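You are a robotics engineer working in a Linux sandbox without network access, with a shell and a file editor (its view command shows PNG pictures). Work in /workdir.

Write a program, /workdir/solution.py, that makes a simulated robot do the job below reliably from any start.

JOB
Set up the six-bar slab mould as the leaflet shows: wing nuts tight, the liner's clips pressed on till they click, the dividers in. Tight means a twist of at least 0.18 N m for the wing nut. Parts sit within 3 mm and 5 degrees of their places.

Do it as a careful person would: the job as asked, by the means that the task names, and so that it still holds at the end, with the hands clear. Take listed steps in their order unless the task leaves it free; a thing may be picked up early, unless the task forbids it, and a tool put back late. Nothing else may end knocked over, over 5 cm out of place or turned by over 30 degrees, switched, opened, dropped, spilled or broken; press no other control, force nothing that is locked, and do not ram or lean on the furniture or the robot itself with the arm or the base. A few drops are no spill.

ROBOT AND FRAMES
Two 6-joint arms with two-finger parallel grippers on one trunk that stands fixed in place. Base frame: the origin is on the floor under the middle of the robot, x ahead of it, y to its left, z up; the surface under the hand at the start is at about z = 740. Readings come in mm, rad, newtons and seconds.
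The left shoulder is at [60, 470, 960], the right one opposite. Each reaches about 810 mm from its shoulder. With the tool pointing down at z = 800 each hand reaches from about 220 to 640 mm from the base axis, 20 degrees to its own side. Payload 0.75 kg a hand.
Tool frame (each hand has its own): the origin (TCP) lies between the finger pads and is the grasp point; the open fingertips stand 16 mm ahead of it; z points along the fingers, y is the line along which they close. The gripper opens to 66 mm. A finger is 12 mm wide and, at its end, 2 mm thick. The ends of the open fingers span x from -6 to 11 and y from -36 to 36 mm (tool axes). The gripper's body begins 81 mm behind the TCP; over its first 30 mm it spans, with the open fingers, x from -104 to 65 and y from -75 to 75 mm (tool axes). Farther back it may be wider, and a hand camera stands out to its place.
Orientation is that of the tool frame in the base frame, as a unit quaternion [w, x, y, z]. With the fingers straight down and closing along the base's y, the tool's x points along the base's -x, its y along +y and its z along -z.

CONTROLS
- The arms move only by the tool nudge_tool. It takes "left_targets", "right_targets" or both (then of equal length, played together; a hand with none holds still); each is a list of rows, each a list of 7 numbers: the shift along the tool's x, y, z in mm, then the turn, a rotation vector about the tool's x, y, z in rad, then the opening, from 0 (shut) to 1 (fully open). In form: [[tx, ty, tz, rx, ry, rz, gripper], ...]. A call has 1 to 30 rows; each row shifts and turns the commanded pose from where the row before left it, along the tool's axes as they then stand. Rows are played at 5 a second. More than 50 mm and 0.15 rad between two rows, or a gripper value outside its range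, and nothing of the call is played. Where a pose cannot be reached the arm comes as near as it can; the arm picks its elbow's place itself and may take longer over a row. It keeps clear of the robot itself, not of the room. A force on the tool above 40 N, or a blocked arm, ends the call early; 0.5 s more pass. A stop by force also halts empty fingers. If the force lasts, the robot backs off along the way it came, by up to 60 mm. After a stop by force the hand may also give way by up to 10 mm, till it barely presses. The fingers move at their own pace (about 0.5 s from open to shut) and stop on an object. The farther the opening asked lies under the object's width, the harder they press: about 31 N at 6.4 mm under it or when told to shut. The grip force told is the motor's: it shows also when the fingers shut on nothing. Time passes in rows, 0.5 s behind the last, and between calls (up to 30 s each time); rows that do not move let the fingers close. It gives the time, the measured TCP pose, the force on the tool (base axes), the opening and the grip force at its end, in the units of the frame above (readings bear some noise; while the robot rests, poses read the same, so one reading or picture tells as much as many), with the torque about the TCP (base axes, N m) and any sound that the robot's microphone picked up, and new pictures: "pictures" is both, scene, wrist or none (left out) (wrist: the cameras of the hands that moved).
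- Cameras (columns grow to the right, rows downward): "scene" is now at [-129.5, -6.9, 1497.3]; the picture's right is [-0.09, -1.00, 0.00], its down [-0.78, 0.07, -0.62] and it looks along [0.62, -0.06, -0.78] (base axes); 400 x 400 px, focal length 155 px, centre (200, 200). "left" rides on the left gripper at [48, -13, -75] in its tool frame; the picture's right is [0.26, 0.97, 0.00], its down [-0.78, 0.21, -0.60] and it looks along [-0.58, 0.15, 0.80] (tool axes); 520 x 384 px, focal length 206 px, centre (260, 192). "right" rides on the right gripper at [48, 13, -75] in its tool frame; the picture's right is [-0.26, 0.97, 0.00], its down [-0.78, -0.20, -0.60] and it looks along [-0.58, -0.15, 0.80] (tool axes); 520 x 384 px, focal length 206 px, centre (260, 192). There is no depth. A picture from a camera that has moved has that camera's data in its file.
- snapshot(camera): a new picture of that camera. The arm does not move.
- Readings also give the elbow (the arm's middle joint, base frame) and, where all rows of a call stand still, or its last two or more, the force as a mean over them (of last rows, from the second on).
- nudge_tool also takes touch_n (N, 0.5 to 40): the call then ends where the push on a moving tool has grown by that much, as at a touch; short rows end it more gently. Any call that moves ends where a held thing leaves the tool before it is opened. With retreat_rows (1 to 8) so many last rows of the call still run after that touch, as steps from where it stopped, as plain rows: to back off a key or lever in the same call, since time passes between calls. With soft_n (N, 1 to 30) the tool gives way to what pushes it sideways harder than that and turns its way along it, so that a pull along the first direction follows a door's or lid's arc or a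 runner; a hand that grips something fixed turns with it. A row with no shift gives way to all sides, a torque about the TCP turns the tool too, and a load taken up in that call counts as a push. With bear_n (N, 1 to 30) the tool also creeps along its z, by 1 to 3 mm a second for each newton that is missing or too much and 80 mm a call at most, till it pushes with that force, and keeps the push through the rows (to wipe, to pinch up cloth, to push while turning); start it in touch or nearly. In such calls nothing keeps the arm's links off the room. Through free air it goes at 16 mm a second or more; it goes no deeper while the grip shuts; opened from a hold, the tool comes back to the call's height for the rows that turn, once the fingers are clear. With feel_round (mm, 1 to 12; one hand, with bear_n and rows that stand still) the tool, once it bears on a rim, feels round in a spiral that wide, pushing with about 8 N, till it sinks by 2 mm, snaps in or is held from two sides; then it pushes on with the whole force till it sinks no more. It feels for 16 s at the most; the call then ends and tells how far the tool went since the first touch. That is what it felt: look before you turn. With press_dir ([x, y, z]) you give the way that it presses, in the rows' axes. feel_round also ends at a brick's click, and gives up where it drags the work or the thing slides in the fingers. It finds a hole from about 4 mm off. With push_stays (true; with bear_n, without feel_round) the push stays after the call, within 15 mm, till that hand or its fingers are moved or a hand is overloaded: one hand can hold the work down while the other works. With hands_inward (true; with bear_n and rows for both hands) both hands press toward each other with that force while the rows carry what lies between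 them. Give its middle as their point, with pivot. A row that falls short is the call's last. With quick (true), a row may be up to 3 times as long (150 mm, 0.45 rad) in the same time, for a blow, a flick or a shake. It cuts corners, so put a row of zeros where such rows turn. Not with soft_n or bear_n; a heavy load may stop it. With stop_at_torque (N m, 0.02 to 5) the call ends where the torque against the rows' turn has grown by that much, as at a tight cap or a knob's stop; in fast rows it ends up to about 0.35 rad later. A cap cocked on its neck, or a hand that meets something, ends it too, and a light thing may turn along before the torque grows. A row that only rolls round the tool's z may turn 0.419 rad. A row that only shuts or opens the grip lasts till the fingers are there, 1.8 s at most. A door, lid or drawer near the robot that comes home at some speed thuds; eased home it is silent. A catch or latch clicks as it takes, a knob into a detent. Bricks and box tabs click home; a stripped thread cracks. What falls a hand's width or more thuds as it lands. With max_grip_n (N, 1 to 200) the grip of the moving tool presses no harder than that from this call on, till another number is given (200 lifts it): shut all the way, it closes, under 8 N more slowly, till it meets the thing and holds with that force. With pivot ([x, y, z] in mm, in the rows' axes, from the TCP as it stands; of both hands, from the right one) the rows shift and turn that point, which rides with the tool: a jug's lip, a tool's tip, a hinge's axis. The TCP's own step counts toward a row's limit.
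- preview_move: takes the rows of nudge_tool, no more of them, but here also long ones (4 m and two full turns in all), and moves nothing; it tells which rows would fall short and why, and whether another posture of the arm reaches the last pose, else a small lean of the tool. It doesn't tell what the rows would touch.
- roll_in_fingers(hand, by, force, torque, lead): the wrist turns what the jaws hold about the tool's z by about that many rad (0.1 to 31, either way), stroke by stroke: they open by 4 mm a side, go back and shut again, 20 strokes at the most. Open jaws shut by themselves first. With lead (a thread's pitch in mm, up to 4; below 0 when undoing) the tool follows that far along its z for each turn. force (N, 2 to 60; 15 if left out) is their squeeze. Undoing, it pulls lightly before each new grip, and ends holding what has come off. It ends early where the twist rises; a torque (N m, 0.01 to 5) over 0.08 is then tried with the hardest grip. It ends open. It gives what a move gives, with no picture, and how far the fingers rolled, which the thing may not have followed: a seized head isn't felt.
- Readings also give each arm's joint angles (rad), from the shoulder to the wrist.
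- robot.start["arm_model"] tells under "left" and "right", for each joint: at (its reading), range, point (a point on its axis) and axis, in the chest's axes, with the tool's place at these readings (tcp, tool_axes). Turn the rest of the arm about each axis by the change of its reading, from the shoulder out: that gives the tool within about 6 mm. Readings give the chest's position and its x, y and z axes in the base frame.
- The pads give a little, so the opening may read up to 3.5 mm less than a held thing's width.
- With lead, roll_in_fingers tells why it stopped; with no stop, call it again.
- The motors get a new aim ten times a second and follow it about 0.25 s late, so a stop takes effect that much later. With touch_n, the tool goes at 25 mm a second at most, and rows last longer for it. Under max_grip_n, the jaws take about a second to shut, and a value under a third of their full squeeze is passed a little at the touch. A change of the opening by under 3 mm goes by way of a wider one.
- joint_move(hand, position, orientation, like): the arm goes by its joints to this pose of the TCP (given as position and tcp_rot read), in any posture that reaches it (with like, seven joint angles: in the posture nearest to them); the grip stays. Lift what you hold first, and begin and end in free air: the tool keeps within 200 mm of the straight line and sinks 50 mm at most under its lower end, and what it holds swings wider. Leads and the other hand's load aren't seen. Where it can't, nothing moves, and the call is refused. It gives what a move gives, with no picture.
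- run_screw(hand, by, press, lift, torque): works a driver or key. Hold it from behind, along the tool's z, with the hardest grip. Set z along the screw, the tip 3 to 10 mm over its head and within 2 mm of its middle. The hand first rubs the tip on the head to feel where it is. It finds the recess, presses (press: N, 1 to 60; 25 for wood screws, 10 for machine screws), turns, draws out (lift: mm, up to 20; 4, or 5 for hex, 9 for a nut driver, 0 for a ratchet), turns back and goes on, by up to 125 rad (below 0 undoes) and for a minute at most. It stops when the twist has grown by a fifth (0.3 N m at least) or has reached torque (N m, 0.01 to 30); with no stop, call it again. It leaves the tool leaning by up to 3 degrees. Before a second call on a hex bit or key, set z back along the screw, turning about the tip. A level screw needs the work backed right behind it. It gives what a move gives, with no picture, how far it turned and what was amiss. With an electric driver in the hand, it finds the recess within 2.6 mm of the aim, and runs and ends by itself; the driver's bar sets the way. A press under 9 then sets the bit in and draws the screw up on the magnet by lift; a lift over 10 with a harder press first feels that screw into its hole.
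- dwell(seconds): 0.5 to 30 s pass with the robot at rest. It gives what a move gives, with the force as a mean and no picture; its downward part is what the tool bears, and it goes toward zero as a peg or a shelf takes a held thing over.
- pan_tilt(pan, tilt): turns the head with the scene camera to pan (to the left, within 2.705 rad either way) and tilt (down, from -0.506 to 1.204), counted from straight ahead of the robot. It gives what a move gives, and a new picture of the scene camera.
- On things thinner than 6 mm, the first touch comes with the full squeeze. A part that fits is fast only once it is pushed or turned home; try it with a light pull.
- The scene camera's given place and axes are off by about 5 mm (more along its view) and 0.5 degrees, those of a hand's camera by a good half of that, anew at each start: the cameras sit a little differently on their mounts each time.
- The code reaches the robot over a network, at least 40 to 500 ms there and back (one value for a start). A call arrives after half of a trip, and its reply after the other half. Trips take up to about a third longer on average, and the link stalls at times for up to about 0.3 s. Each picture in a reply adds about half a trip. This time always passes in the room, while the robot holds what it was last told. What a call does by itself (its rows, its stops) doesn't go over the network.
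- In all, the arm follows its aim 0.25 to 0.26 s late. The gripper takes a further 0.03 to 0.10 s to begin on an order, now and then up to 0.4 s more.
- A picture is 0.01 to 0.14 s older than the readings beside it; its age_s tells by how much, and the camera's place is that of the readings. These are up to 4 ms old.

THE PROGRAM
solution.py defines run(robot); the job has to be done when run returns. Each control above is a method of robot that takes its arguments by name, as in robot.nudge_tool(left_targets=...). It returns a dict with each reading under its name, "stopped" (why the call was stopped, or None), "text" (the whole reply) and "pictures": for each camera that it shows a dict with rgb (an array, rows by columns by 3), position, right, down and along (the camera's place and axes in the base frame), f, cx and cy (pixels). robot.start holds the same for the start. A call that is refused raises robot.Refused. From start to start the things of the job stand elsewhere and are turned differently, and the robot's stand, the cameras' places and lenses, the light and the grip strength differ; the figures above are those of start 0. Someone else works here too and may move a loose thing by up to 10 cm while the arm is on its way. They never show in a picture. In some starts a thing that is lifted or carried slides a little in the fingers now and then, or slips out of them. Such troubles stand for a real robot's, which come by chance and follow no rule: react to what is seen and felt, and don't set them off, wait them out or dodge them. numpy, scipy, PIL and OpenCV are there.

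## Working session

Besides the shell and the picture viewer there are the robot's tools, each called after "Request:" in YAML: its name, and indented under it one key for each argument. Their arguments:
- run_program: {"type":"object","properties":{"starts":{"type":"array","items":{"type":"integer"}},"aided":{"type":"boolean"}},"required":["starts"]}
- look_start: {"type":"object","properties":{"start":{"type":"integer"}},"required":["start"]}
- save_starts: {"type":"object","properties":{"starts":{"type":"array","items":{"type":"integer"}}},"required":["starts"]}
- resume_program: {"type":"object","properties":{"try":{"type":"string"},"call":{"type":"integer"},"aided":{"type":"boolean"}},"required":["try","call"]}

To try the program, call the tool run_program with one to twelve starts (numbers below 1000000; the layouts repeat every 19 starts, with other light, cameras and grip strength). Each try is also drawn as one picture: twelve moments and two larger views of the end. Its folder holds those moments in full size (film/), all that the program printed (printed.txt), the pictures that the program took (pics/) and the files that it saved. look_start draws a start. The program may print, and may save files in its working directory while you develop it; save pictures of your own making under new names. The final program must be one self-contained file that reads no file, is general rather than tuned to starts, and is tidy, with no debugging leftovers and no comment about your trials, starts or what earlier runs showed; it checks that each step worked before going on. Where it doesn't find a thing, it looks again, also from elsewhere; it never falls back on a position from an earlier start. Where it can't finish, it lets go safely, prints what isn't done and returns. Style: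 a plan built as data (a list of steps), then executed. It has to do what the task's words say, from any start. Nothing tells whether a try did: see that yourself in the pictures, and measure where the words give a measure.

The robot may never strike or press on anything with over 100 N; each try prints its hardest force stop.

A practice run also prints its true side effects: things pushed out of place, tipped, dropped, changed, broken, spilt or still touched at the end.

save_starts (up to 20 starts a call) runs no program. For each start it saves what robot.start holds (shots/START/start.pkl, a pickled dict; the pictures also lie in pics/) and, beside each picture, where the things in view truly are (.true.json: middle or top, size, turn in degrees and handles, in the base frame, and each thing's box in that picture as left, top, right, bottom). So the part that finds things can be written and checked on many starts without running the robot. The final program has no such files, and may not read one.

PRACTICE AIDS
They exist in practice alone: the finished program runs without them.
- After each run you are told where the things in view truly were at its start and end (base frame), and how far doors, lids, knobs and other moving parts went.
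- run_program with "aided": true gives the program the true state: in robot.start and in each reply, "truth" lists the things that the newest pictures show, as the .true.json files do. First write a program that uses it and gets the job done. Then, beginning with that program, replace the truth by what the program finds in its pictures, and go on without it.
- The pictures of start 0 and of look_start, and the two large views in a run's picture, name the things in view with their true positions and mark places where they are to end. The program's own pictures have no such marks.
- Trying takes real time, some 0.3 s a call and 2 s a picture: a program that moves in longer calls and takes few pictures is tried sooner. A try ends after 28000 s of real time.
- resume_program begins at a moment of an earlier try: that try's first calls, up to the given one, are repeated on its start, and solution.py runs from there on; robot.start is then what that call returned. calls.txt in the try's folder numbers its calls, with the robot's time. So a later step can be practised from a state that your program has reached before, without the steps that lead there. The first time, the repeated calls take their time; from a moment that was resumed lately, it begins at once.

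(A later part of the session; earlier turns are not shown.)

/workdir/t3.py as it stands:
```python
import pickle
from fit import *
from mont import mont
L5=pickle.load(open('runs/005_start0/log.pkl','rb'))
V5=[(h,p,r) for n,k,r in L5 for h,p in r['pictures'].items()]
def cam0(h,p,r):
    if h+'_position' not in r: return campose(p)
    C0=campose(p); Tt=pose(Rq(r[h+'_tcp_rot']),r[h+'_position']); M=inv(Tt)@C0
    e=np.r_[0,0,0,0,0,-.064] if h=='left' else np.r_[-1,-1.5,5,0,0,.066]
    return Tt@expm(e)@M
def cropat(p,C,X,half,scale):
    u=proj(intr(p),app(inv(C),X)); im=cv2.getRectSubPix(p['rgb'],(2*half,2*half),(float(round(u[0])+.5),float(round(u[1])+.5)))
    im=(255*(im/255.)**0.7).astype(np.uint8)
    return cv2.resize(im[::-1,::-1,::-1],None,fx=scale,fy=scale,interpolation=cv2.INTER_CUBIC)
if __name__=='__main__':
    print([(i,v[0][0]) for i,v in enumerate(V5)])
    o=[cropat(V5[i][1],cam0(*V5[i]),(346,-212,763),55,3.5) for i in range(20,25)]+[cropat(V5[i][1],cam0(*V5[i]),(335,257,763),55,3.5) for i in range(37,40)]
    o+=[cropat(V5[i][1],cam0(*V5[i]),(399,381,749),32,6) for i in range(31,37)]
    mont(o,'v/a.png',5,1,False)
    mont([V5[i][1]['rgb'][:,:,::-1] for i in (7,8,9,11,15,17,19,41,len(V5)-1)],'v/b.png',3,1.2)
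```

```bash
cd /workdir; cat dims.py t10.py t9.py solution.py t13.py t6.py mont.py; cat shots/0/pics/*left*.true.json | head -50
```

```text
import pickle,sys
from fit import *
from mont import mont
from t1 import V
from t3 import V5,cam0
from types import SimpleNamespace as NS
P0=dict(tn=-210,tl=600,tr=-600,tf=480,bx=40,by=0,sx=74,sy=130,sr=3,bh=6,bw=10,bg=1,bl=80,bs=50,gy=101,gw=7,gd=6,hr=4,hy=130,hx=0,
 lt=4,lf=4,lwx=603,lwy=361,lwa=172,lix=584,liy=-451,lia=-159,slot=30,sw=2,sd=28,ssd=28,rky=35,rkw=7,rkh=20,rk0=-138,rk1=-22,
 fx=215,fy=170,fy1=-170,ftx=330,ftz=310,fz=-9,rib=2,ribw=4,ribd=6,ribh=40,fa=-4.3,ribk=32,
 cl=16,cw=13,cb=17,co=14,cf=16,ck=5,ct=1.5,c1x=346,c1y=-212,c1a=142,c2x=335,c2y=257,c2a=-168,nx=399,ny=381,na=-94,nh=9,nr=6.5,nb=3,nt=1.5,w1=13,w2=17.5,w2z=13,w3=9,w3z=16,w0z=3,w4=14,w4z=7)
try: P0.update(pickle.load(open('dims.pkl','rb')))
except Exception: pass
class Raw:
    def __init__(s,pts,mat): s.pts=np.array(pts,float); s.mat=mat
def rbox(x0,x1,y0,y1,z0,z1,mat): return Raw([(x,y,z) for x in(x0,x1) for y in(y0,y1) for z in(z0,z1)],mat)
def rcyl(x,y,r,z0,z1,mat,n=16): return Raw([(x+r*np.cos(t),y+r*np.sin(t),z) for t in np.arange(n)*2*np.pi/n for z in(z0,z1)],mat)
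def model(P):
    p=NS(**P); d=np.radians; O=pose(None,(482,-80,749)); M=[]
    a=95+p.bg; b=145+p.bg
    fix=[rbox(-150,150,-425,425,-9,0,'green'),rbox(p.tn,p.tf,p.tr,p.tl,-39,-9,'table')]
    for s in(1,-1):
        fix+=[rbox(40+s*a,40+s*(a+p.bw),-p.bl,p.bl,0,p.bh,'batten'),rbox(40-p.bs,40+p.bs,s*b,s*(b+p.bw),0,p.bh,'batten')]
        y=-300+s*p.rky
        for x0,x1 in((p.rk0,-127),(-123,-82),(-78,-37),(-33,p.rk1)): fix.append(rbox(x0,x1,y-p.rkw,y+p.rkw,0,p.rkh,'batten'))
    M.append(('fix',fix,O))
    M.append(('leaf',[rbox(0,2,-p.fy1,p.fy1,0,p.ftz,'paper')],O@pose(rz(d(p.fa))@ry(d(p.ftx)),(p.fx,p.fy,p.fz))))
    M.append(('base',[rbox(-95,95,-145,145,0,12,'base')]+[rcyl(x*p.sx,y*p.sy,p.sr,12,84,'steel') for x in(-1,1) for y in(-1,1)],O@pose(None,(p.bx,p.by,0))))
    lw=[rbox(-145,145,-9,9-p.gd,0,62,'wood'),rbox(-p.gy+p.gw,p.gy-p.gw,9-p.gd,9,0,62,'wood')]
    for s in(1,-1): lw+=[rbox(s*(p.gy+p.gw),s*145,9-p.gd,9,0,62,'wood'),rcyl(s*p.hy,p.hx,p.hr,61,62.05,'hole')]
    ew=[rbox(-70.5,70.5,-6,6,0,62,'wood')]
    M+=[('lw',lw,pose(None,(482,115,749))),('lw2',lw,pose(rz(d(p.lwa)),(p.lwx,p.lwy,740))),('ew',ew,pose(None,(552,230,749))),('ew',ew,pose(None,(552,290,749)))]
    li=[rbox(-94,94,-64,64,0,p.lf,'white')]
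    for s in(1,-1):
        li+=[rbox(-94,94,s*64,s*(64-p.lt),0,62,'white'),rbox(s*94,s*(94-p.lt),-64,64,0,62,'white')]
        for k in(1,-1): li.append(rbox(s*(94-p.lt),s*(94-p.lt-p.ribd),k*p.rib,k*p.ribw,p.lf,p.ribh,'white'))
    M.append(('liner',li,pose(rz(d(p.lia)),(p.lix,p.liy,749))))
    ld=[rbox(-89,89,-1.5,1.5,0,56-p.sd,'blue'),rbox(-p.slot+p.sw,p.slot-p.sw,-1.5,1.5,0,56,'blue')]+[rbox(s*(p.slot+p.sw),s*89,-1.5,1.5,0,56,'blue') for s in(1,-1)]
    sd=[rbox(-59,59,-1.5,1.5,p.ssd,56,'blue')]+[rbox(s*p.sw,s*59,-1.5,1.5,0,56,'blue') for s in(1,-1)]
    M+=[('ld',ld,pose(rz(d(-90)),(447,-380,752))),('sd',sd,pose(rz(d(-90)),(402,-380,752))),('sd',sd,pose(rz(d(-90)),(357,-380,752)))]
    cl=[rbox(-p.cl,p.cl,-p.cw,p.cw,p.cb,29,'black')]
    for s in(1,-1):
        cl+=[rbox(-16,16,s*p.co,s*(p.co-p.ct),p.ck,p.cb,'black'),Raw([(x,s*(y-k),z) for x in(-16,16) for y,z in((p.co,p.ck),(p.cf,0)) for k in(0,p.ct)],'black')]
    M+=[('clip',cl,pose(rz(d(p.c1a)),(p.c1x,p.c1y,749))),('clip',cl,pose(rz(d(p.c2a)),(p.c2x,p.c2y,749)))]
    nu=[rcyl(0,0,p.nr,0,p.nh,'steel'),rcyl(0,0,p.nb,p.nh-1,p.nh+.05,'hole')]
    for s in(1,-1): nu.append(Raw([(s*x,y,z) for y in(-p.nt,p.nt) for x,z in((6,p.w0z),(p.w4,p.w4z),(p.w2,p.w2z),(p.w1+3,17.5),(p.w1,18),(p.w3,p.w3z),(6,p.nh))],'steel'))
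    M.append(('nut',nu,pose(rz(d(p.na)),(p.nx,p.ny,740))))
    return M
def bodies(M): return [Body(n,Shape([Solid(r.pts,r.mat) for r in rs],1 if n!='fix' else 2),T) for n,rs,T in M]
def allpts(M): return [app(T,np.vstack([r.pts for r in rs])) for n,rs,T in M]
VV=[v for v in V[3:]+V5[3:] if v[0]!='scene' and v[2].get(v[0]+'_grip_width',66)>60]
try: CS=pickle.load(open('cams.pkl','rb'))
except Exception: CS=[cam0(*v) for v in VV]
def step(P,R,sg,keys):
    M=model(P); B=bodies(M); A=allpts(M); dA=[]
    for k in keys:
        Q=dict(P); Q[k]+=.01; dA.append([(x-y)/.01 for x,y in zip(allpts(model(Q)),A)])
    H=np.eye(len(keys))*0.02; g=np.zeros(len(keys)); rr=[]
    for i,(h,p,r) in enumerate(VV):
        CS[i],_,_=localise(p,CS[i],B,((max(R,3),(sg*1.5,sg,sg)),),prior=(3,.02)); C=CS[i]; K=intr(p)
        S=samples(C,K,(520,384),B); s,sc,hid=match(p,S,R,fingermask(p)); w=sc*np.exp(-s*s/(2*sg*sg)); ws=w.sum(1); r=(w*s).sum(1)/(ws+1e-9); wt=ws/(ws+.15)/(sg*sg*5)
        Xw=np.array([app(B[b].T,x) for b,x in zip(S['body'],S['P'])]); X=app(inv(C),Xw); a=jac(K,X,S['n']); aw=a@C[:3,:3].T
        Jp=np.zeros((len(r),len(keys)))
        for b in np.unique(S['body']):
            m=S['body']==b; Lx=B[b].shape.L[S['idx'][m]]; i0=Lx[:,0].astype(int); i1=Lx[:,1].astype(int); f=Lx[:,2:]
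            for j in range(len(keys)): Jp[m,j]=((dA[j][b][i0]*(1-f)+dA[j][b][i1]*f)*aw[m]).sum(1)
        Jc=-np.c_[a,np.cross(X,a)]; Hc=Jc.T@(Jc*wt[:,None])+np.diag([.1]*3+[2500]*3); Hx=Jp.T@(Jc*wt[:,None])
        H+=Jp.T@(Jp*wt[:,None])-Hx@np.linalg.solve(Hc,Hx.T); g+=Jp.T@(wt*r)-Hx@np.linalg.solve(Hc,Jc.T@(wt*r)); rr.append(r[ws>.2])
    dx=np.linalg.solve(H,g)
    for k,x in zip(keys,dx): P[k]+=float(x)
    print(R,sg,'rms',np.concatenate(rr).std(),len(np.concatenate(rr)),flush=True)
    return np.sqrt(np.diag(np.linalg.inv(H)))
if __name__=='__main__':
    P=dict(P0); keys=list(P)
    for a in sys.argv[2:]: k,v=a.split('='); P[k]=float(v)
    for R,sg in eval(sys.argv[1]): sd=step(P,R,sg,keys)
    print(' '.join(f'{k}={P[k]:.2f}'+(f'({s:.1f})' if s>.15 else '') for k,s in zip(keys,sd)))
    pickle.dump(P,open('dims.pkl','wb')); pickle.dump(CS,open('cams.pkl','wb'))
    B=bodies(model(P))
    mont([overlay(VV[i][1],CS[i],B,1.25,gap=2.5) for i in (0,6,13,19,22,26,28,34,len(VV)-6)],'v/a.png',3,1,False)
from t9 import *
def est(h,r):
    q0=q6(r,h); q=q0.copy(); Rm=Rq(r[h+'_tcp_rot'])
    p,R=fk(h,q); J=jacob(h,q); W=1/np.r_[[.15]*3,[.002]*3]
    e=np.r_[np.array(r[h+'_position'])-p,Rot.from_matrix(Rm@R.T).as_rotvec()]
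    A=np.vstack([J*W[:,None],np.eye(6)/.0005]); d=np.linalg.lstsq(A,np.r_[e*W,np.zeros(6)],rcond=None)[0]
    return q+d,d,e-J@d,e
def gfeat(h,q):
    F,p,p1,p2,R=frames(h,q); ms=[(1,p+(p1-p)*.7),(2,p1+(p2-p1)*.65),(5,p2+R@[0,0,90]),(5,p2+R@[0,0,90]+R@[10,0,0])]
    G=np.array([[np.cross(c-F[j][0],[0,0,-9.81e-3])@F[j][1] if k>=j else 0 for k,c in ms] for j in range(6)]); G[:,3]-=G[:,2]; return G
if __name__=='__main__':
  np.set_printoptions(precision=2)
  for st in range(3):
    L=pickle.load(open('runs/006_start%d/log.pkl'%st,'rb'))
    for h in('left','right'):
        E=[est(h,r) for k,qc,r in L]; Q=np.array([e[0] for e in E]); C=np.array([qc[h] for k,qc,r in L]); G=np.array([gfeat(h,q) for q in Q])
        if st==0: print('resid',np.std([e[1] for e in E],0)*1e3,np.std([e[2] for e in E],0)*[1,1,1,1e3,1e3,1e3],'raw',np.std([e[3] for e in E],0)*[1,1,1,1e3,1e3,1e3])
        dq=np.diff(Q,axis=0,prepend=Q[:1]); K=np.array([k for k,_,_ in L]); g=G@[.8,.75,.9,-.7]
        for j in range(6):
            m=(np.abs(dq[:,j])>.003)&(K!='dw')&(K!='jm'); s=np.sign(dq[m,j]); y=(C-Q)[m,j]*1e3
            A=np.c_[s,dq[m,j]*10,g[m,j],s*np.abs(g[m,j])] if j in(1,2,4) else np.c_[s,dq[m,j]*10,g[m,j]] if j==3 else np.c_[s,dq[m,j]*10]
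            x=np.linalg.lstsq(A,y,rcond=None)[0]; st_=(np.abs(dq[:,j])<.002)&(K!='dw')&(K!='jm')
            i=np.nonzero(K=='dw')[0]
            print(st,h,j,m.sum(),x,'rms %.2f'%(y-A@x).std(),'g %.1f..%.1f'%(g[:,j].min(),g[:,j].max()),'creep %.2f %.2f'%(np.abs(dq[i[::2],j]).mean()*1e3,np.abs(dq[i[1::2],j]).mean()*1e3))
import pickle,numpy as np
from kin import *
from scipy.optimize import least_squares
np.set_printoptions(precision=1,suppress=True,linewidth=200)
def frames(h,q):
    s=SIDE[h]; R=rz(-s*q[0]); p=np.array([60,470*s,960.]); F=[(p,np.array([0,0,-s]))]; F.append((p,R[:,1])); R=R@ry(q[1]); p1=p+R@[60,0,300]
    F.append((p1,R[:,1])); R=R@ry(q[2]); p2=p1+R@[0,0,300]; F.append((p2,-s*R[:,2])); R=R@rz(-s*q[3]); F.append((p2,R[:,1])); R=R@ry(q[4]); F.append((p2,-s*R[:,2])); R=R@rz(-s*q[5])
    return F,p,p1,p2,R
def jacob(h,q):
    F,p,p1,p2,R=frames(h,q); t=p2+200*R[:,2]
    return np.array([np.r_[np.cross(a,t-o),a] for o,a in F]).T
if __name__=='__main__':
  L=pickle.load(open('runs/006_start0/log.pkl','rb'))
  for h in('left',):
    prev=None
    for k,qc,r in L[:45]:
        q=q6(r,h); qi=ik(h,r[h+'_position'],Rq(r[h+'_tcp_rot'])); J=jacob(h,q); w=np.r_[np.array(r.get(h+'_mean force',r[h+'_force']))/1000,r[h+'_ft_torque']]
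        if prev is not None: print(k,'%.1f'%r['time'],'dc',(qc[h]-prev[0])*1e3,'dq',(qi-prev[1])*1e3,'e',(qc[h]-qi)*1e3,'tau',J.T@w*10)
        prev=(qc[h],qi)
  print(L[5][2])
import sys; sys.path.insert(0,'/workdir')
import numpy as np, pickle, time
from kin import *
def run(robot):
    log=[]; qc={}
    def rec(kind,r): log.append((kind,{h:q.copy() for h,q in qc.items()},{k:v for k,v in r.items() if k not in('pictures','truth')}))
    def jm(h):
        P,R=fk(h,qc[h]); return robot.joint_move(hand=h,position=list(P),orientation=qR(R),like=q7(qc[h]))
    def nud(d,n=1,z=0,**kw):
        a={}
        for h in qc:
            rows=[]
            for k in range(n):
                pa,Ra=fk(h,qc[h]+d*k/n); pb,Rb=fk(h,qc[h]+d*(k+1)/n)
                rows.append([*map(float,Ra.T@(pb-pa)),*map(float,Rot.from_matrix(Ra.T@Rb).as_rotvec()),1])
            qc[h]=qc[h]+d; a[h+'_targets']=rows+[[0,0,0,0,0,0,1]]*z
        return robot.nudge_tool(**a,**kw)
    for h in('left','right'):
        s=SIDE[h]; qc[h]=ik(h,np.array([520,200.*s,930]),ori(-30*s,25,60*s)); r=jm(h)
    rec('jm',r); I=np.eye(6); d=np.array([1,1,1,1,1,1])*.04
    for i in range(5): rec('B',nud(d,2,1)); rec('A',nud(-d,2,1))
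    for i in range(3): rec('B4',nud(d,4,1)); rec('A4',nud(-d,4,1))
    for i in range(3): rec('B2',nud(d/2,2,1)); rec('B2',nud(d/2,2,1)); rec('A',nud(-d,2,1))
    for i in range(4): rec('r+',nud(I[5]*.05,1,1)); rec('r-',nud(I[5]*-.05,1,1))
    r=robot.preview_move(left_targets=[[1,2,3,.01,.02,.03,1]]); print({k:v for k,v in r.items() if k not in('pictures','truth')})
    pickle.dump(log,open('log.pkl','wb'))
from t10 import *
import sys
np.set_printoptions(precision=2)
L=pickle.load(open(sys.argv[1]+'/log.pkl','rb'))
for h in('left','right'):
  for it in range(5):
    X=[d[h] for i,d in L if i==it]
    ep=np.array([np.linalg.norm(fk(h,x[0])[0]-fk(h,x[3])[0]) for x in X]); eq=np.array([x[3]-x[0] for x in X])*1e3
    print(h,it,'pos',np.sort(ep)[[2,5,9,13,16]],'q rms',np.sqrt((eq**2).mean(0)))
  for j in range(6):
    X=[d[h] for i,d in L if abs(d[h][3][j]-d[h][2][j])>.001]; s=np.array([np.sign(x[3][j]-x[2][j]) for x in X]); e=np.array([x[3][j]-x[0][j] for x in X])*1e3
    print(' ',j,len(X),'over+ %.1f(%.1f) over- %.1f(%.1f)'%(e[s>0].mean(),e[s>0].std(),-e[s<0].mean(),e[s<0].std()))
from dims import *
from scipy.optimize import least_squares
import dims
B=[b for b in bodies(model(P0)) if b.name not in('leaf','nut')]
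np.set_printoptions(precision=2,suppress=True,linewidth=200)
def frames(h,q):
    s=SIDE[h]; R=rz(-s*q[0]); p=np.array([60,470*s,960.]); F=[(p,np.array([0,0,-s]))]; F.append((p,R[:,1])); R=R@ry(q[1]); p1=p+R@[60,0,300]
    F.append((p1,R[:,1])); R=R@ry(q[2]); p2=p1+R@[0,0,300]; F.append((p2,-s*R[:,2])); R=R@rz(-s*q[3]); F.append((p2,R[:,1])); R=R@ry(q[4]); F.append((p2,-s*R[:,2])); R=R@rz(-s*q[5])
    return F,p,p1,p2,R
def grav(h,q):
    F,p,p1,p2,R=frames(h,q); ms=[(1,0.8,p+(p1-p)*.7),(2,0.75,p1+(p2-p1)*.65),(5,0.9,p2+R@[-8,0,90])]
    return np.array([sum(np.cross(c-F[j][0],[0,0,-9.81e-3*m])@F[j][1] for k,m,c in ms if k>=j) for j in range(6)])
for h in('left','right'):
    I=[i for i,v in enumerate(VV) if v[0]==h and h+'_position' in v[2]]
    Ms=[inv(pose(Rq(VV[i][2][h+'_tcp_rot']),VV[i][2][h+'_position']))@campose(VV[i][1]) for i in I]
    M=pose(Rot.from_matrix([m[:3,:3] for m in Ms]).mean().as_matrix(),np.mean([m[:3,3] for m in Ms],0)); print(h,M[:3,3],np.round(M[:3,:3].T,4).tolist(),np.std([m[:3,3] for m in Ms],0))
    D=[]
    for i in I:
        T=campose(VV[i][1])@inv(M); q=ik(h,T[:3,3],T[:3,:3]); C,H,S=localise(VV[i][1],CS[i],B,((3,(1,.7,.5)),))
        if np.sqrt(np.diag(np.linalg.inv(H)))[:3].max()<.6: D.append((i,q,C,H,grav(h,q),VV[i][2]))
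    def pred(x,q,g):
        p,R=fk(h,q+x[:6]+x[6:12]*g+x[24:30]*np.tanh(g/.02)); O=pose(None,(60,470*SIDE[h],960)); return O@expm(x[12:18])@inv(O)@pose(R,p)@expm(x[18:24])@M
    for name,sig in(('off',np.r_[[.05]*6,[1e-6]*6,[1e-3]*3,[1e-6]*3,[3]*3,[.005]*3,[1e-6]*6]),('off+g',np.r_[[.05]*6,[.02]*6,[1e-3]*3,[1e-6]*3,[3]*3,[.005]*3,[1e-6]*6]),('all',np.r_[[.05]*6,[.02]*6,[3]*3,[.005]*3,[3]*3,[.005]*3,[.01]*6])):
        def res(x): return np.concatenate([logm(M@inv(pred(x*sig,q,g))@C@inv(M))/np.r_[[.4]*3,[.002]*3] for i,q,C,H,g,r in D]+[x])
        x=least_squares(res,np.zeros(30),loss='soft_l1').x; e=res(x)[:-30].reshape(-1,6)*np.r_[[.4]*3,[.1146]*3]; x=x*sig
        print(name,len(D),'rms',e.std(0)); print('  off',np.degrees(x[:6]),'comp',np.degrees(x[6:12]),'base',x[12:15],np.degrees(x[15:18]),'mount',x[18:21],np.degrees(x[21:24]),'lash',np.degrees(x[24:]))
    for (i,q,C,H,g,r),ee in list(zip(D,e))[::2]: print(i,ee,q,np.array(r[h+'_force']))
import sys,cv2,numpy as np
def mont(files,out,cols=2,scale=1.8,flip=True):
    ims=[]
    for f in files:
        im=cv2.imread(f) if isinstance(f,str) else f
        if flip and im.shape[1]==520: im=im[::-1,::-1].copy()
        im=cv2.resize(im,None,fx=scale,fy=scale,interpolation=cv2.INTER_CUBIC)
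        if isinstance(f,str): cv2.putText(im,f.split('/')[-1],(5,18),0,0.6,(0,255,255),2)
        ims.append(im)
    H=max(i.shape[0] for i in ims);W=max(i.shape[1] for i in ims)
    rows=(len(ims)+cols-1)//cols
    o=np.zeros((rows*H,cols*W,3),np.uint8)
    for k,i in enumerate(ims): o[k//cols*H:k//cols*H+i.shape[0],k%cols*W:k%cols*W+i.shape[1]]=i
    cv2.imwrite(out,o)
if __name__=='__main__':
    mont(sys.argv[4:],sys.argv[1],int(sys.argv[2]),float(sys.argv[3]))
{"time_s": 0.0, "things": [{"name": "long wall", "centre": [482.0, 115.0, 780.0], "size": [290.0, 18.0, 62.0], "yaw": 0.0, "tilt": 0, "foot_top_z": [749.0, 811.0], "box": [192, 83, 241, 246]}, {"name": "end wall", "centre": [552.0, 230.0, 780.0], "size": [141.0, 12.0, 62.0], "yaw": 0.0, "tilt": 0, "foot_top_z": [749.0, 811.0], "box": [250, 184, 280, 255]}, {"name": "long wall", "centre": [603.0, 361.0, 771.0], "size": [290.0, 18.0, 62.0], "yaw": 172.0, "tilt": 0, "foot_top_z": [740.0, 802.0], "box": [275, 212, 355, 288]}, {"name": "end wall", "centre": [552.0, 290.0, 780.0], "size": [141.0, 12.0, 62.0], "yaw": 0.0, "tilt": 0, "foot_top_z": [749.0, 811.0], "box": [274, 191, 312, 260]}, {"name": "small liner", "centre": [584.0, -451.0, 780.0], "size": [188.0, 128.0, 62.0], "yaw": -159.0, "tilt": 0, "foot_top_z": [749.0, 811.0]}, {"name": "long divider", "centre": [447.0, -380.0, 780.0], "size": [178.0, 3.0, 56.0], "yaw": -90.0, "tilt": 0, "foot_top_z": [752.0, 808.0]}, {"name": "short divider", "centre": [402.0, -380.0, 780.0], "size": [118.0, 3.0, 56.0], "yaw": -90.0, "tilt": 0, "foot_top_z": [752.0, 808.0]}, {"name": "short divider", "centre": [357.0, -380.0, 780.0], "size": [118.0, 3.0, 56.0], "yaw": -90.0, "tilt": 0, "foot_top_z": [752.0, 808.0]}, {"name": "wing nut", "centre": [295.0, 356.0, 749.0], "size":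 [35.0, 13.0, 18.0], "yaw": 29.0, "tilt": 0, "foot_top_z": [740.0, 758.0], "box": [386, 99, 399, 123]}, {"name": "wing nut", "centre": [399.0, 381.0, 749.0], "size": [35.0, 13.0, 18.0], "yaw": -94.0, "tilt": 0, "foot_top_z": [740.0, 758.0], "box": [358, 164, 375, 175]}, {"name": "wing nut", "centre": [292.0, 166.0, 749.0], "size": [35.0, 13.0, 18.0], "yaw": -96.0, "tilt": 0, "foot_top_z": [740.0, 758.0], "box": [268, 56, 291, 71]}, {"name": "liner clip", "centre": [335.0, 257.0, 763.0], "size": [32.0, 32.0, 29.0], "yaw": -168.0, "tilt": 0, "foot_top_z": [749.0, 778.0], "box": [311, 103, 341, 132]}, {"name": "liner clip", "centre": [312.0, 72.0, 759.0], "size": [32.0, 32.0, 29.0], "yaw": 20.0, "tilt": 19, "foot_top_z": [740.0, 778.0], "box": [190, 35, 221, 72]}, {"name": "liner clip", "centre": [339.0, -275.0, 759.0], "size": [32.0, 32.0, 29.0], "yaw": 85.0, "tilt": 17, "foot_top_z": [740.0, 777.0]}, {"name": "liner clip", "centre": [346.0, -212.0, 763.0], "size": [32.0, 32.0, 29.0], "yaw": 142.0, "tilt": 0, "foot_top_z": [749.0, 778.0]}, {"name": "slab mould board", "centre": [482.0, -80.0, 755.0], "size": [850.0, 300.0, 30.0], "yaw": -90.0, "tilt": 0, "foot_top_z": [740.0, 770.0], "box": [0, 0, 371, 243]}]}
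```

View /workdir/start0/pics/000_scene.png

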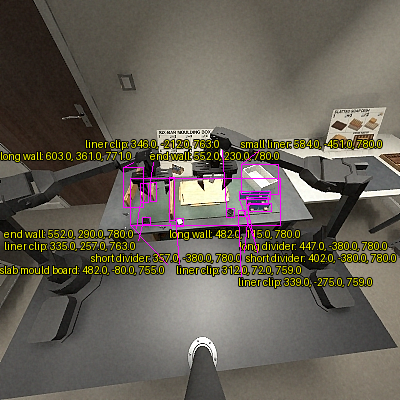

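View /workdir/start0/pics/000_left.png

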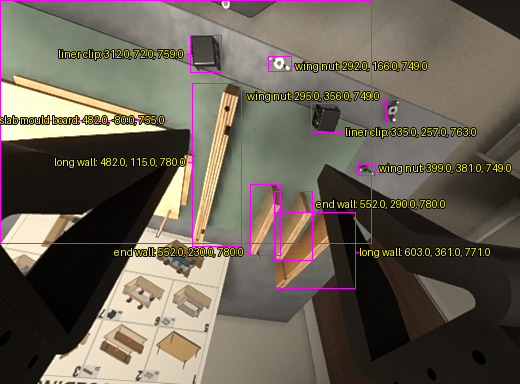

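```bash
cd /workdir; python3 -c "
import pickle;P=pickle.load(open('dims.pkl','rb'));print(' '.join(f'{k}={v:.1f}' for k,v in P.items()))
for s in range(19):
    d=pickle.load(open(f'shots/{s}/start.pkl','rb'))
    import json,glob
    T={}
    for f in glob.glob(f'shots/{s}/pics/*.true.json'):
        for t in json.load(open(f))['things']:
            if t['name'] in('leaflet','slab mould board'): T[t['name']]=t
    b=T['slab mould board']['centre']
    if 'leaflet' in T: t=T['leaflet']; print(s,[t['centre'][0]-b[0],t['centre'][1]-b[1],t['centre'][2]],t['size'],t['yaw'],t.get('tilt'),t['foot_top_z'])
print([k for k in d]); print({k:v for k,v in d['pictures']['left'].items() if k!='rgb'})
"; cat t8.py | tail -8; ls runs/013_start0 runs/004_start0 | head -40
```

```text
tn=-204.2 tl=599.3 tr=-600.2 tf=612.1 bx=40.6 by=-0.3 sx=74.1 sy=127.9 sr=2.4 bh=7.0 bw=10.0 bg=0.8 bl=87.2 bs=57.5 gy=101.4 gw=6.9 gd=5.9 hr=3.6 hy=128.1 hx=0.0 lt=3.9 lf=4.4 lwx=602.8 lwy=361.1 lwa=172.1 lix=583.9 liy=-451.5 lia=-158.6 slot=30.0 sw=2.6 sd=29.1 ssd=29.0 rky=40.1 rkw=8.0 rkh=20.4 rk0=-140.0 rk1=-20.1 fx=201.1 fy=68.7 fy1=210.3 ftx=29.4 ftz=338.4 fz=-4.6 rib=2.1 ribw=2.1 ribd=4.7 ribh=42.0 fa=-4.4 ribk=32.0 cl=14.8 cw=13.1 cb=18.0 co=13.9 cf=15.2 ck=6.1 ct=1.4 c1x=345.9 c1y=-211.8 c1a=142.2 c2x=334.8 c2y=257.3 c2a=-167.6 nx=398.5 ny=381.3 na=-93.6 nh=9.0 nr=6.2 nb=3.1 nt=1.2 w1=11.6 w2=17.6 w2z=12.5 w3=9.1 w3z=17.8 w0z=1.9 w4=12.1 w4z=4.2 ribf=4.0
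C=[(190,280,66,1),(297,302,33,1),(428,330,0,1),(815,413,66,-1),(658,380,33,-1)],D=[(107,273,66,1),(205,294,33,1),(285,318,0,1),(808,430,33,-1),(640,396,0,-1)],
E=[(45,108,66,1),(188,134,33,1),(365,160,0,1),(784,215,33,-1),(535,185,0,-1)],F=[(22,113,33,1),(175,133,0,1),(806,217,0,-1)],G=[(285,12,66,1),(878,57,66,-1),(733,46,33,-1)],
W=[(354,355,66,1),(419,369,33,1),(663,425,66,-1),(583,408,33,-1)],W2=[(283,44,66,1),(379,53,33,1),(858,96,66,-1),(717,85,33,-1)])
for k,v in D.items(): print(k,*tri(*[ray(*a) for a in v]))
def onplane(x,y,w,s,yy=0):
    o,d=ray(x,y,w,s); return o+d*(yy-o[1])/d[1]
for pt in [(325,85),(318,40),(303,18),(150,278),(100,265),(50,235),(20,185),(20,140),(45,108)]: print(pt,onplane(*pt,66,1))
for pt in [(700,407),(745,380),(785,320),(803,260)]: print(pt,onplane(*pt,0,-1,31))
runs/004_start0:
calls.txt
film
film.png
log.pkl
pics
printed.txt
solution.py

runs/013_start0:
calls.txt
film
film.png
log.pkl
pics
printed.txt
solution.pyTraceback (most recent call last):
  File "<string>", line 10, in <module>
    b=T['slab mould board']['centre']
      ~^^^^^^^^^^^^^^^^^^^^
KeyError: 'slab mould board'
```

```bash
cd /workdir; python3 -c "
import pickle,json,glob
for s in range(19):
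    d=pickle.load(open(f'shots/{s}/start.pkl','rb'))
    T={}
    for f in glob.glob(f'shots/{s}/pics/*.true.json'):
        for t in json.load(open(f))['things']:
            if t['name'] in('leaflet','slab mould board'): T[t['name']]=t
    if 'leaflet' in T: t=T['leaflet']; print(s,t['centre'],t['size'],t['yaw'],t.get('tilt'),t['foot_top_z'])
print([k for k in d]); print({k:v for k,v in d['pictures']['left'].items() if k!='rgb'})
"; python3 t8.py 2>&1 | head -30; python3 mont.py v/a.png 5 1 shots/{1,2,3,4,5,6,7,8,9,10}/pics/*scene.png
```

```text
['stopped', 'text', 'time', 'left_position', 'left_tcp_rot', 'left_force', 'left_ft_torque', 'left_grip_width', 'left_grip_force', 'left_joint angles', 'left_elbow', 'right_position', 'right_tcp_rot', 'right_force', 'right_ft_torque', 'right_grip_width', 'right_grip_force', 'right_joint angles', 'right_elbow', 'chest position', 'chest axes', 'head pan, tilt', 'pictures', 'arm_model']
{'position': array([ 390.8,  273.7, 1092.8]), 'right': array([-0.2547,  0.9669,  0.0125]), 'down': array([0.7874, 0.1999, 0.5831]), 'along': array([ 0.5613,  0.1583, -0.8123]), 'f': 205.7, 'cx': 260.0, 'cy': 192.0, 'age_s': 0.041}
A [-3.   1.3 19. ] [0.6 0.5 0.1 0.9]
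B [ 6.   0.8 19.9] [0.9 0.5 1.1 1.1 0.6]
C [ 19.3   5.5 -39.2] [0.3 0.3 1.2 0.5 0.9]
D [ 19.6  22.7 -36.5] [1.  1.2 1.8 0.7 1.1]
E [ 18.8   7.5 -59.2] [0.6 0.1 0.5 0.8 0.4]
F [ 18.9  26.1 -59.2] [0.3 0.4 0.1]
G [-24.4   9.9 -58. ] [0.3 0.7 0.3]
W [ 0.6  3.  -0.4] [0.2 0.4 0.4 0.4]
W2 [-20.2   8.7 -54.8] [0.1 0.4 0.5 0.2]
(325, 85) [-15.7   0.  -51.4]
(318, 40) [-17.3  -0.  -56.7]
(303, 18) [-15.3   0.  -59.6]
(150, 278) [ 25.6   0.  -46.4]
(100, 265) [ 28.3   0.  -50.3]
(50, 235) [ 29.4   0.  -54.5]
(20, 185) [ 28.2   0.  -58.3]
(20, 140) [ 25.8   0.  -60.7]
(45, 108) [ 22.5   0.  -61.8]
(700, 407) [ 15.8  31.  -30.4]
(745, 380) [ 19.   31.  -41.1]
(785, 320) [ 17.4  31.  -48.6]
(803, 260) [ 13.5  31.  -52.4]
```

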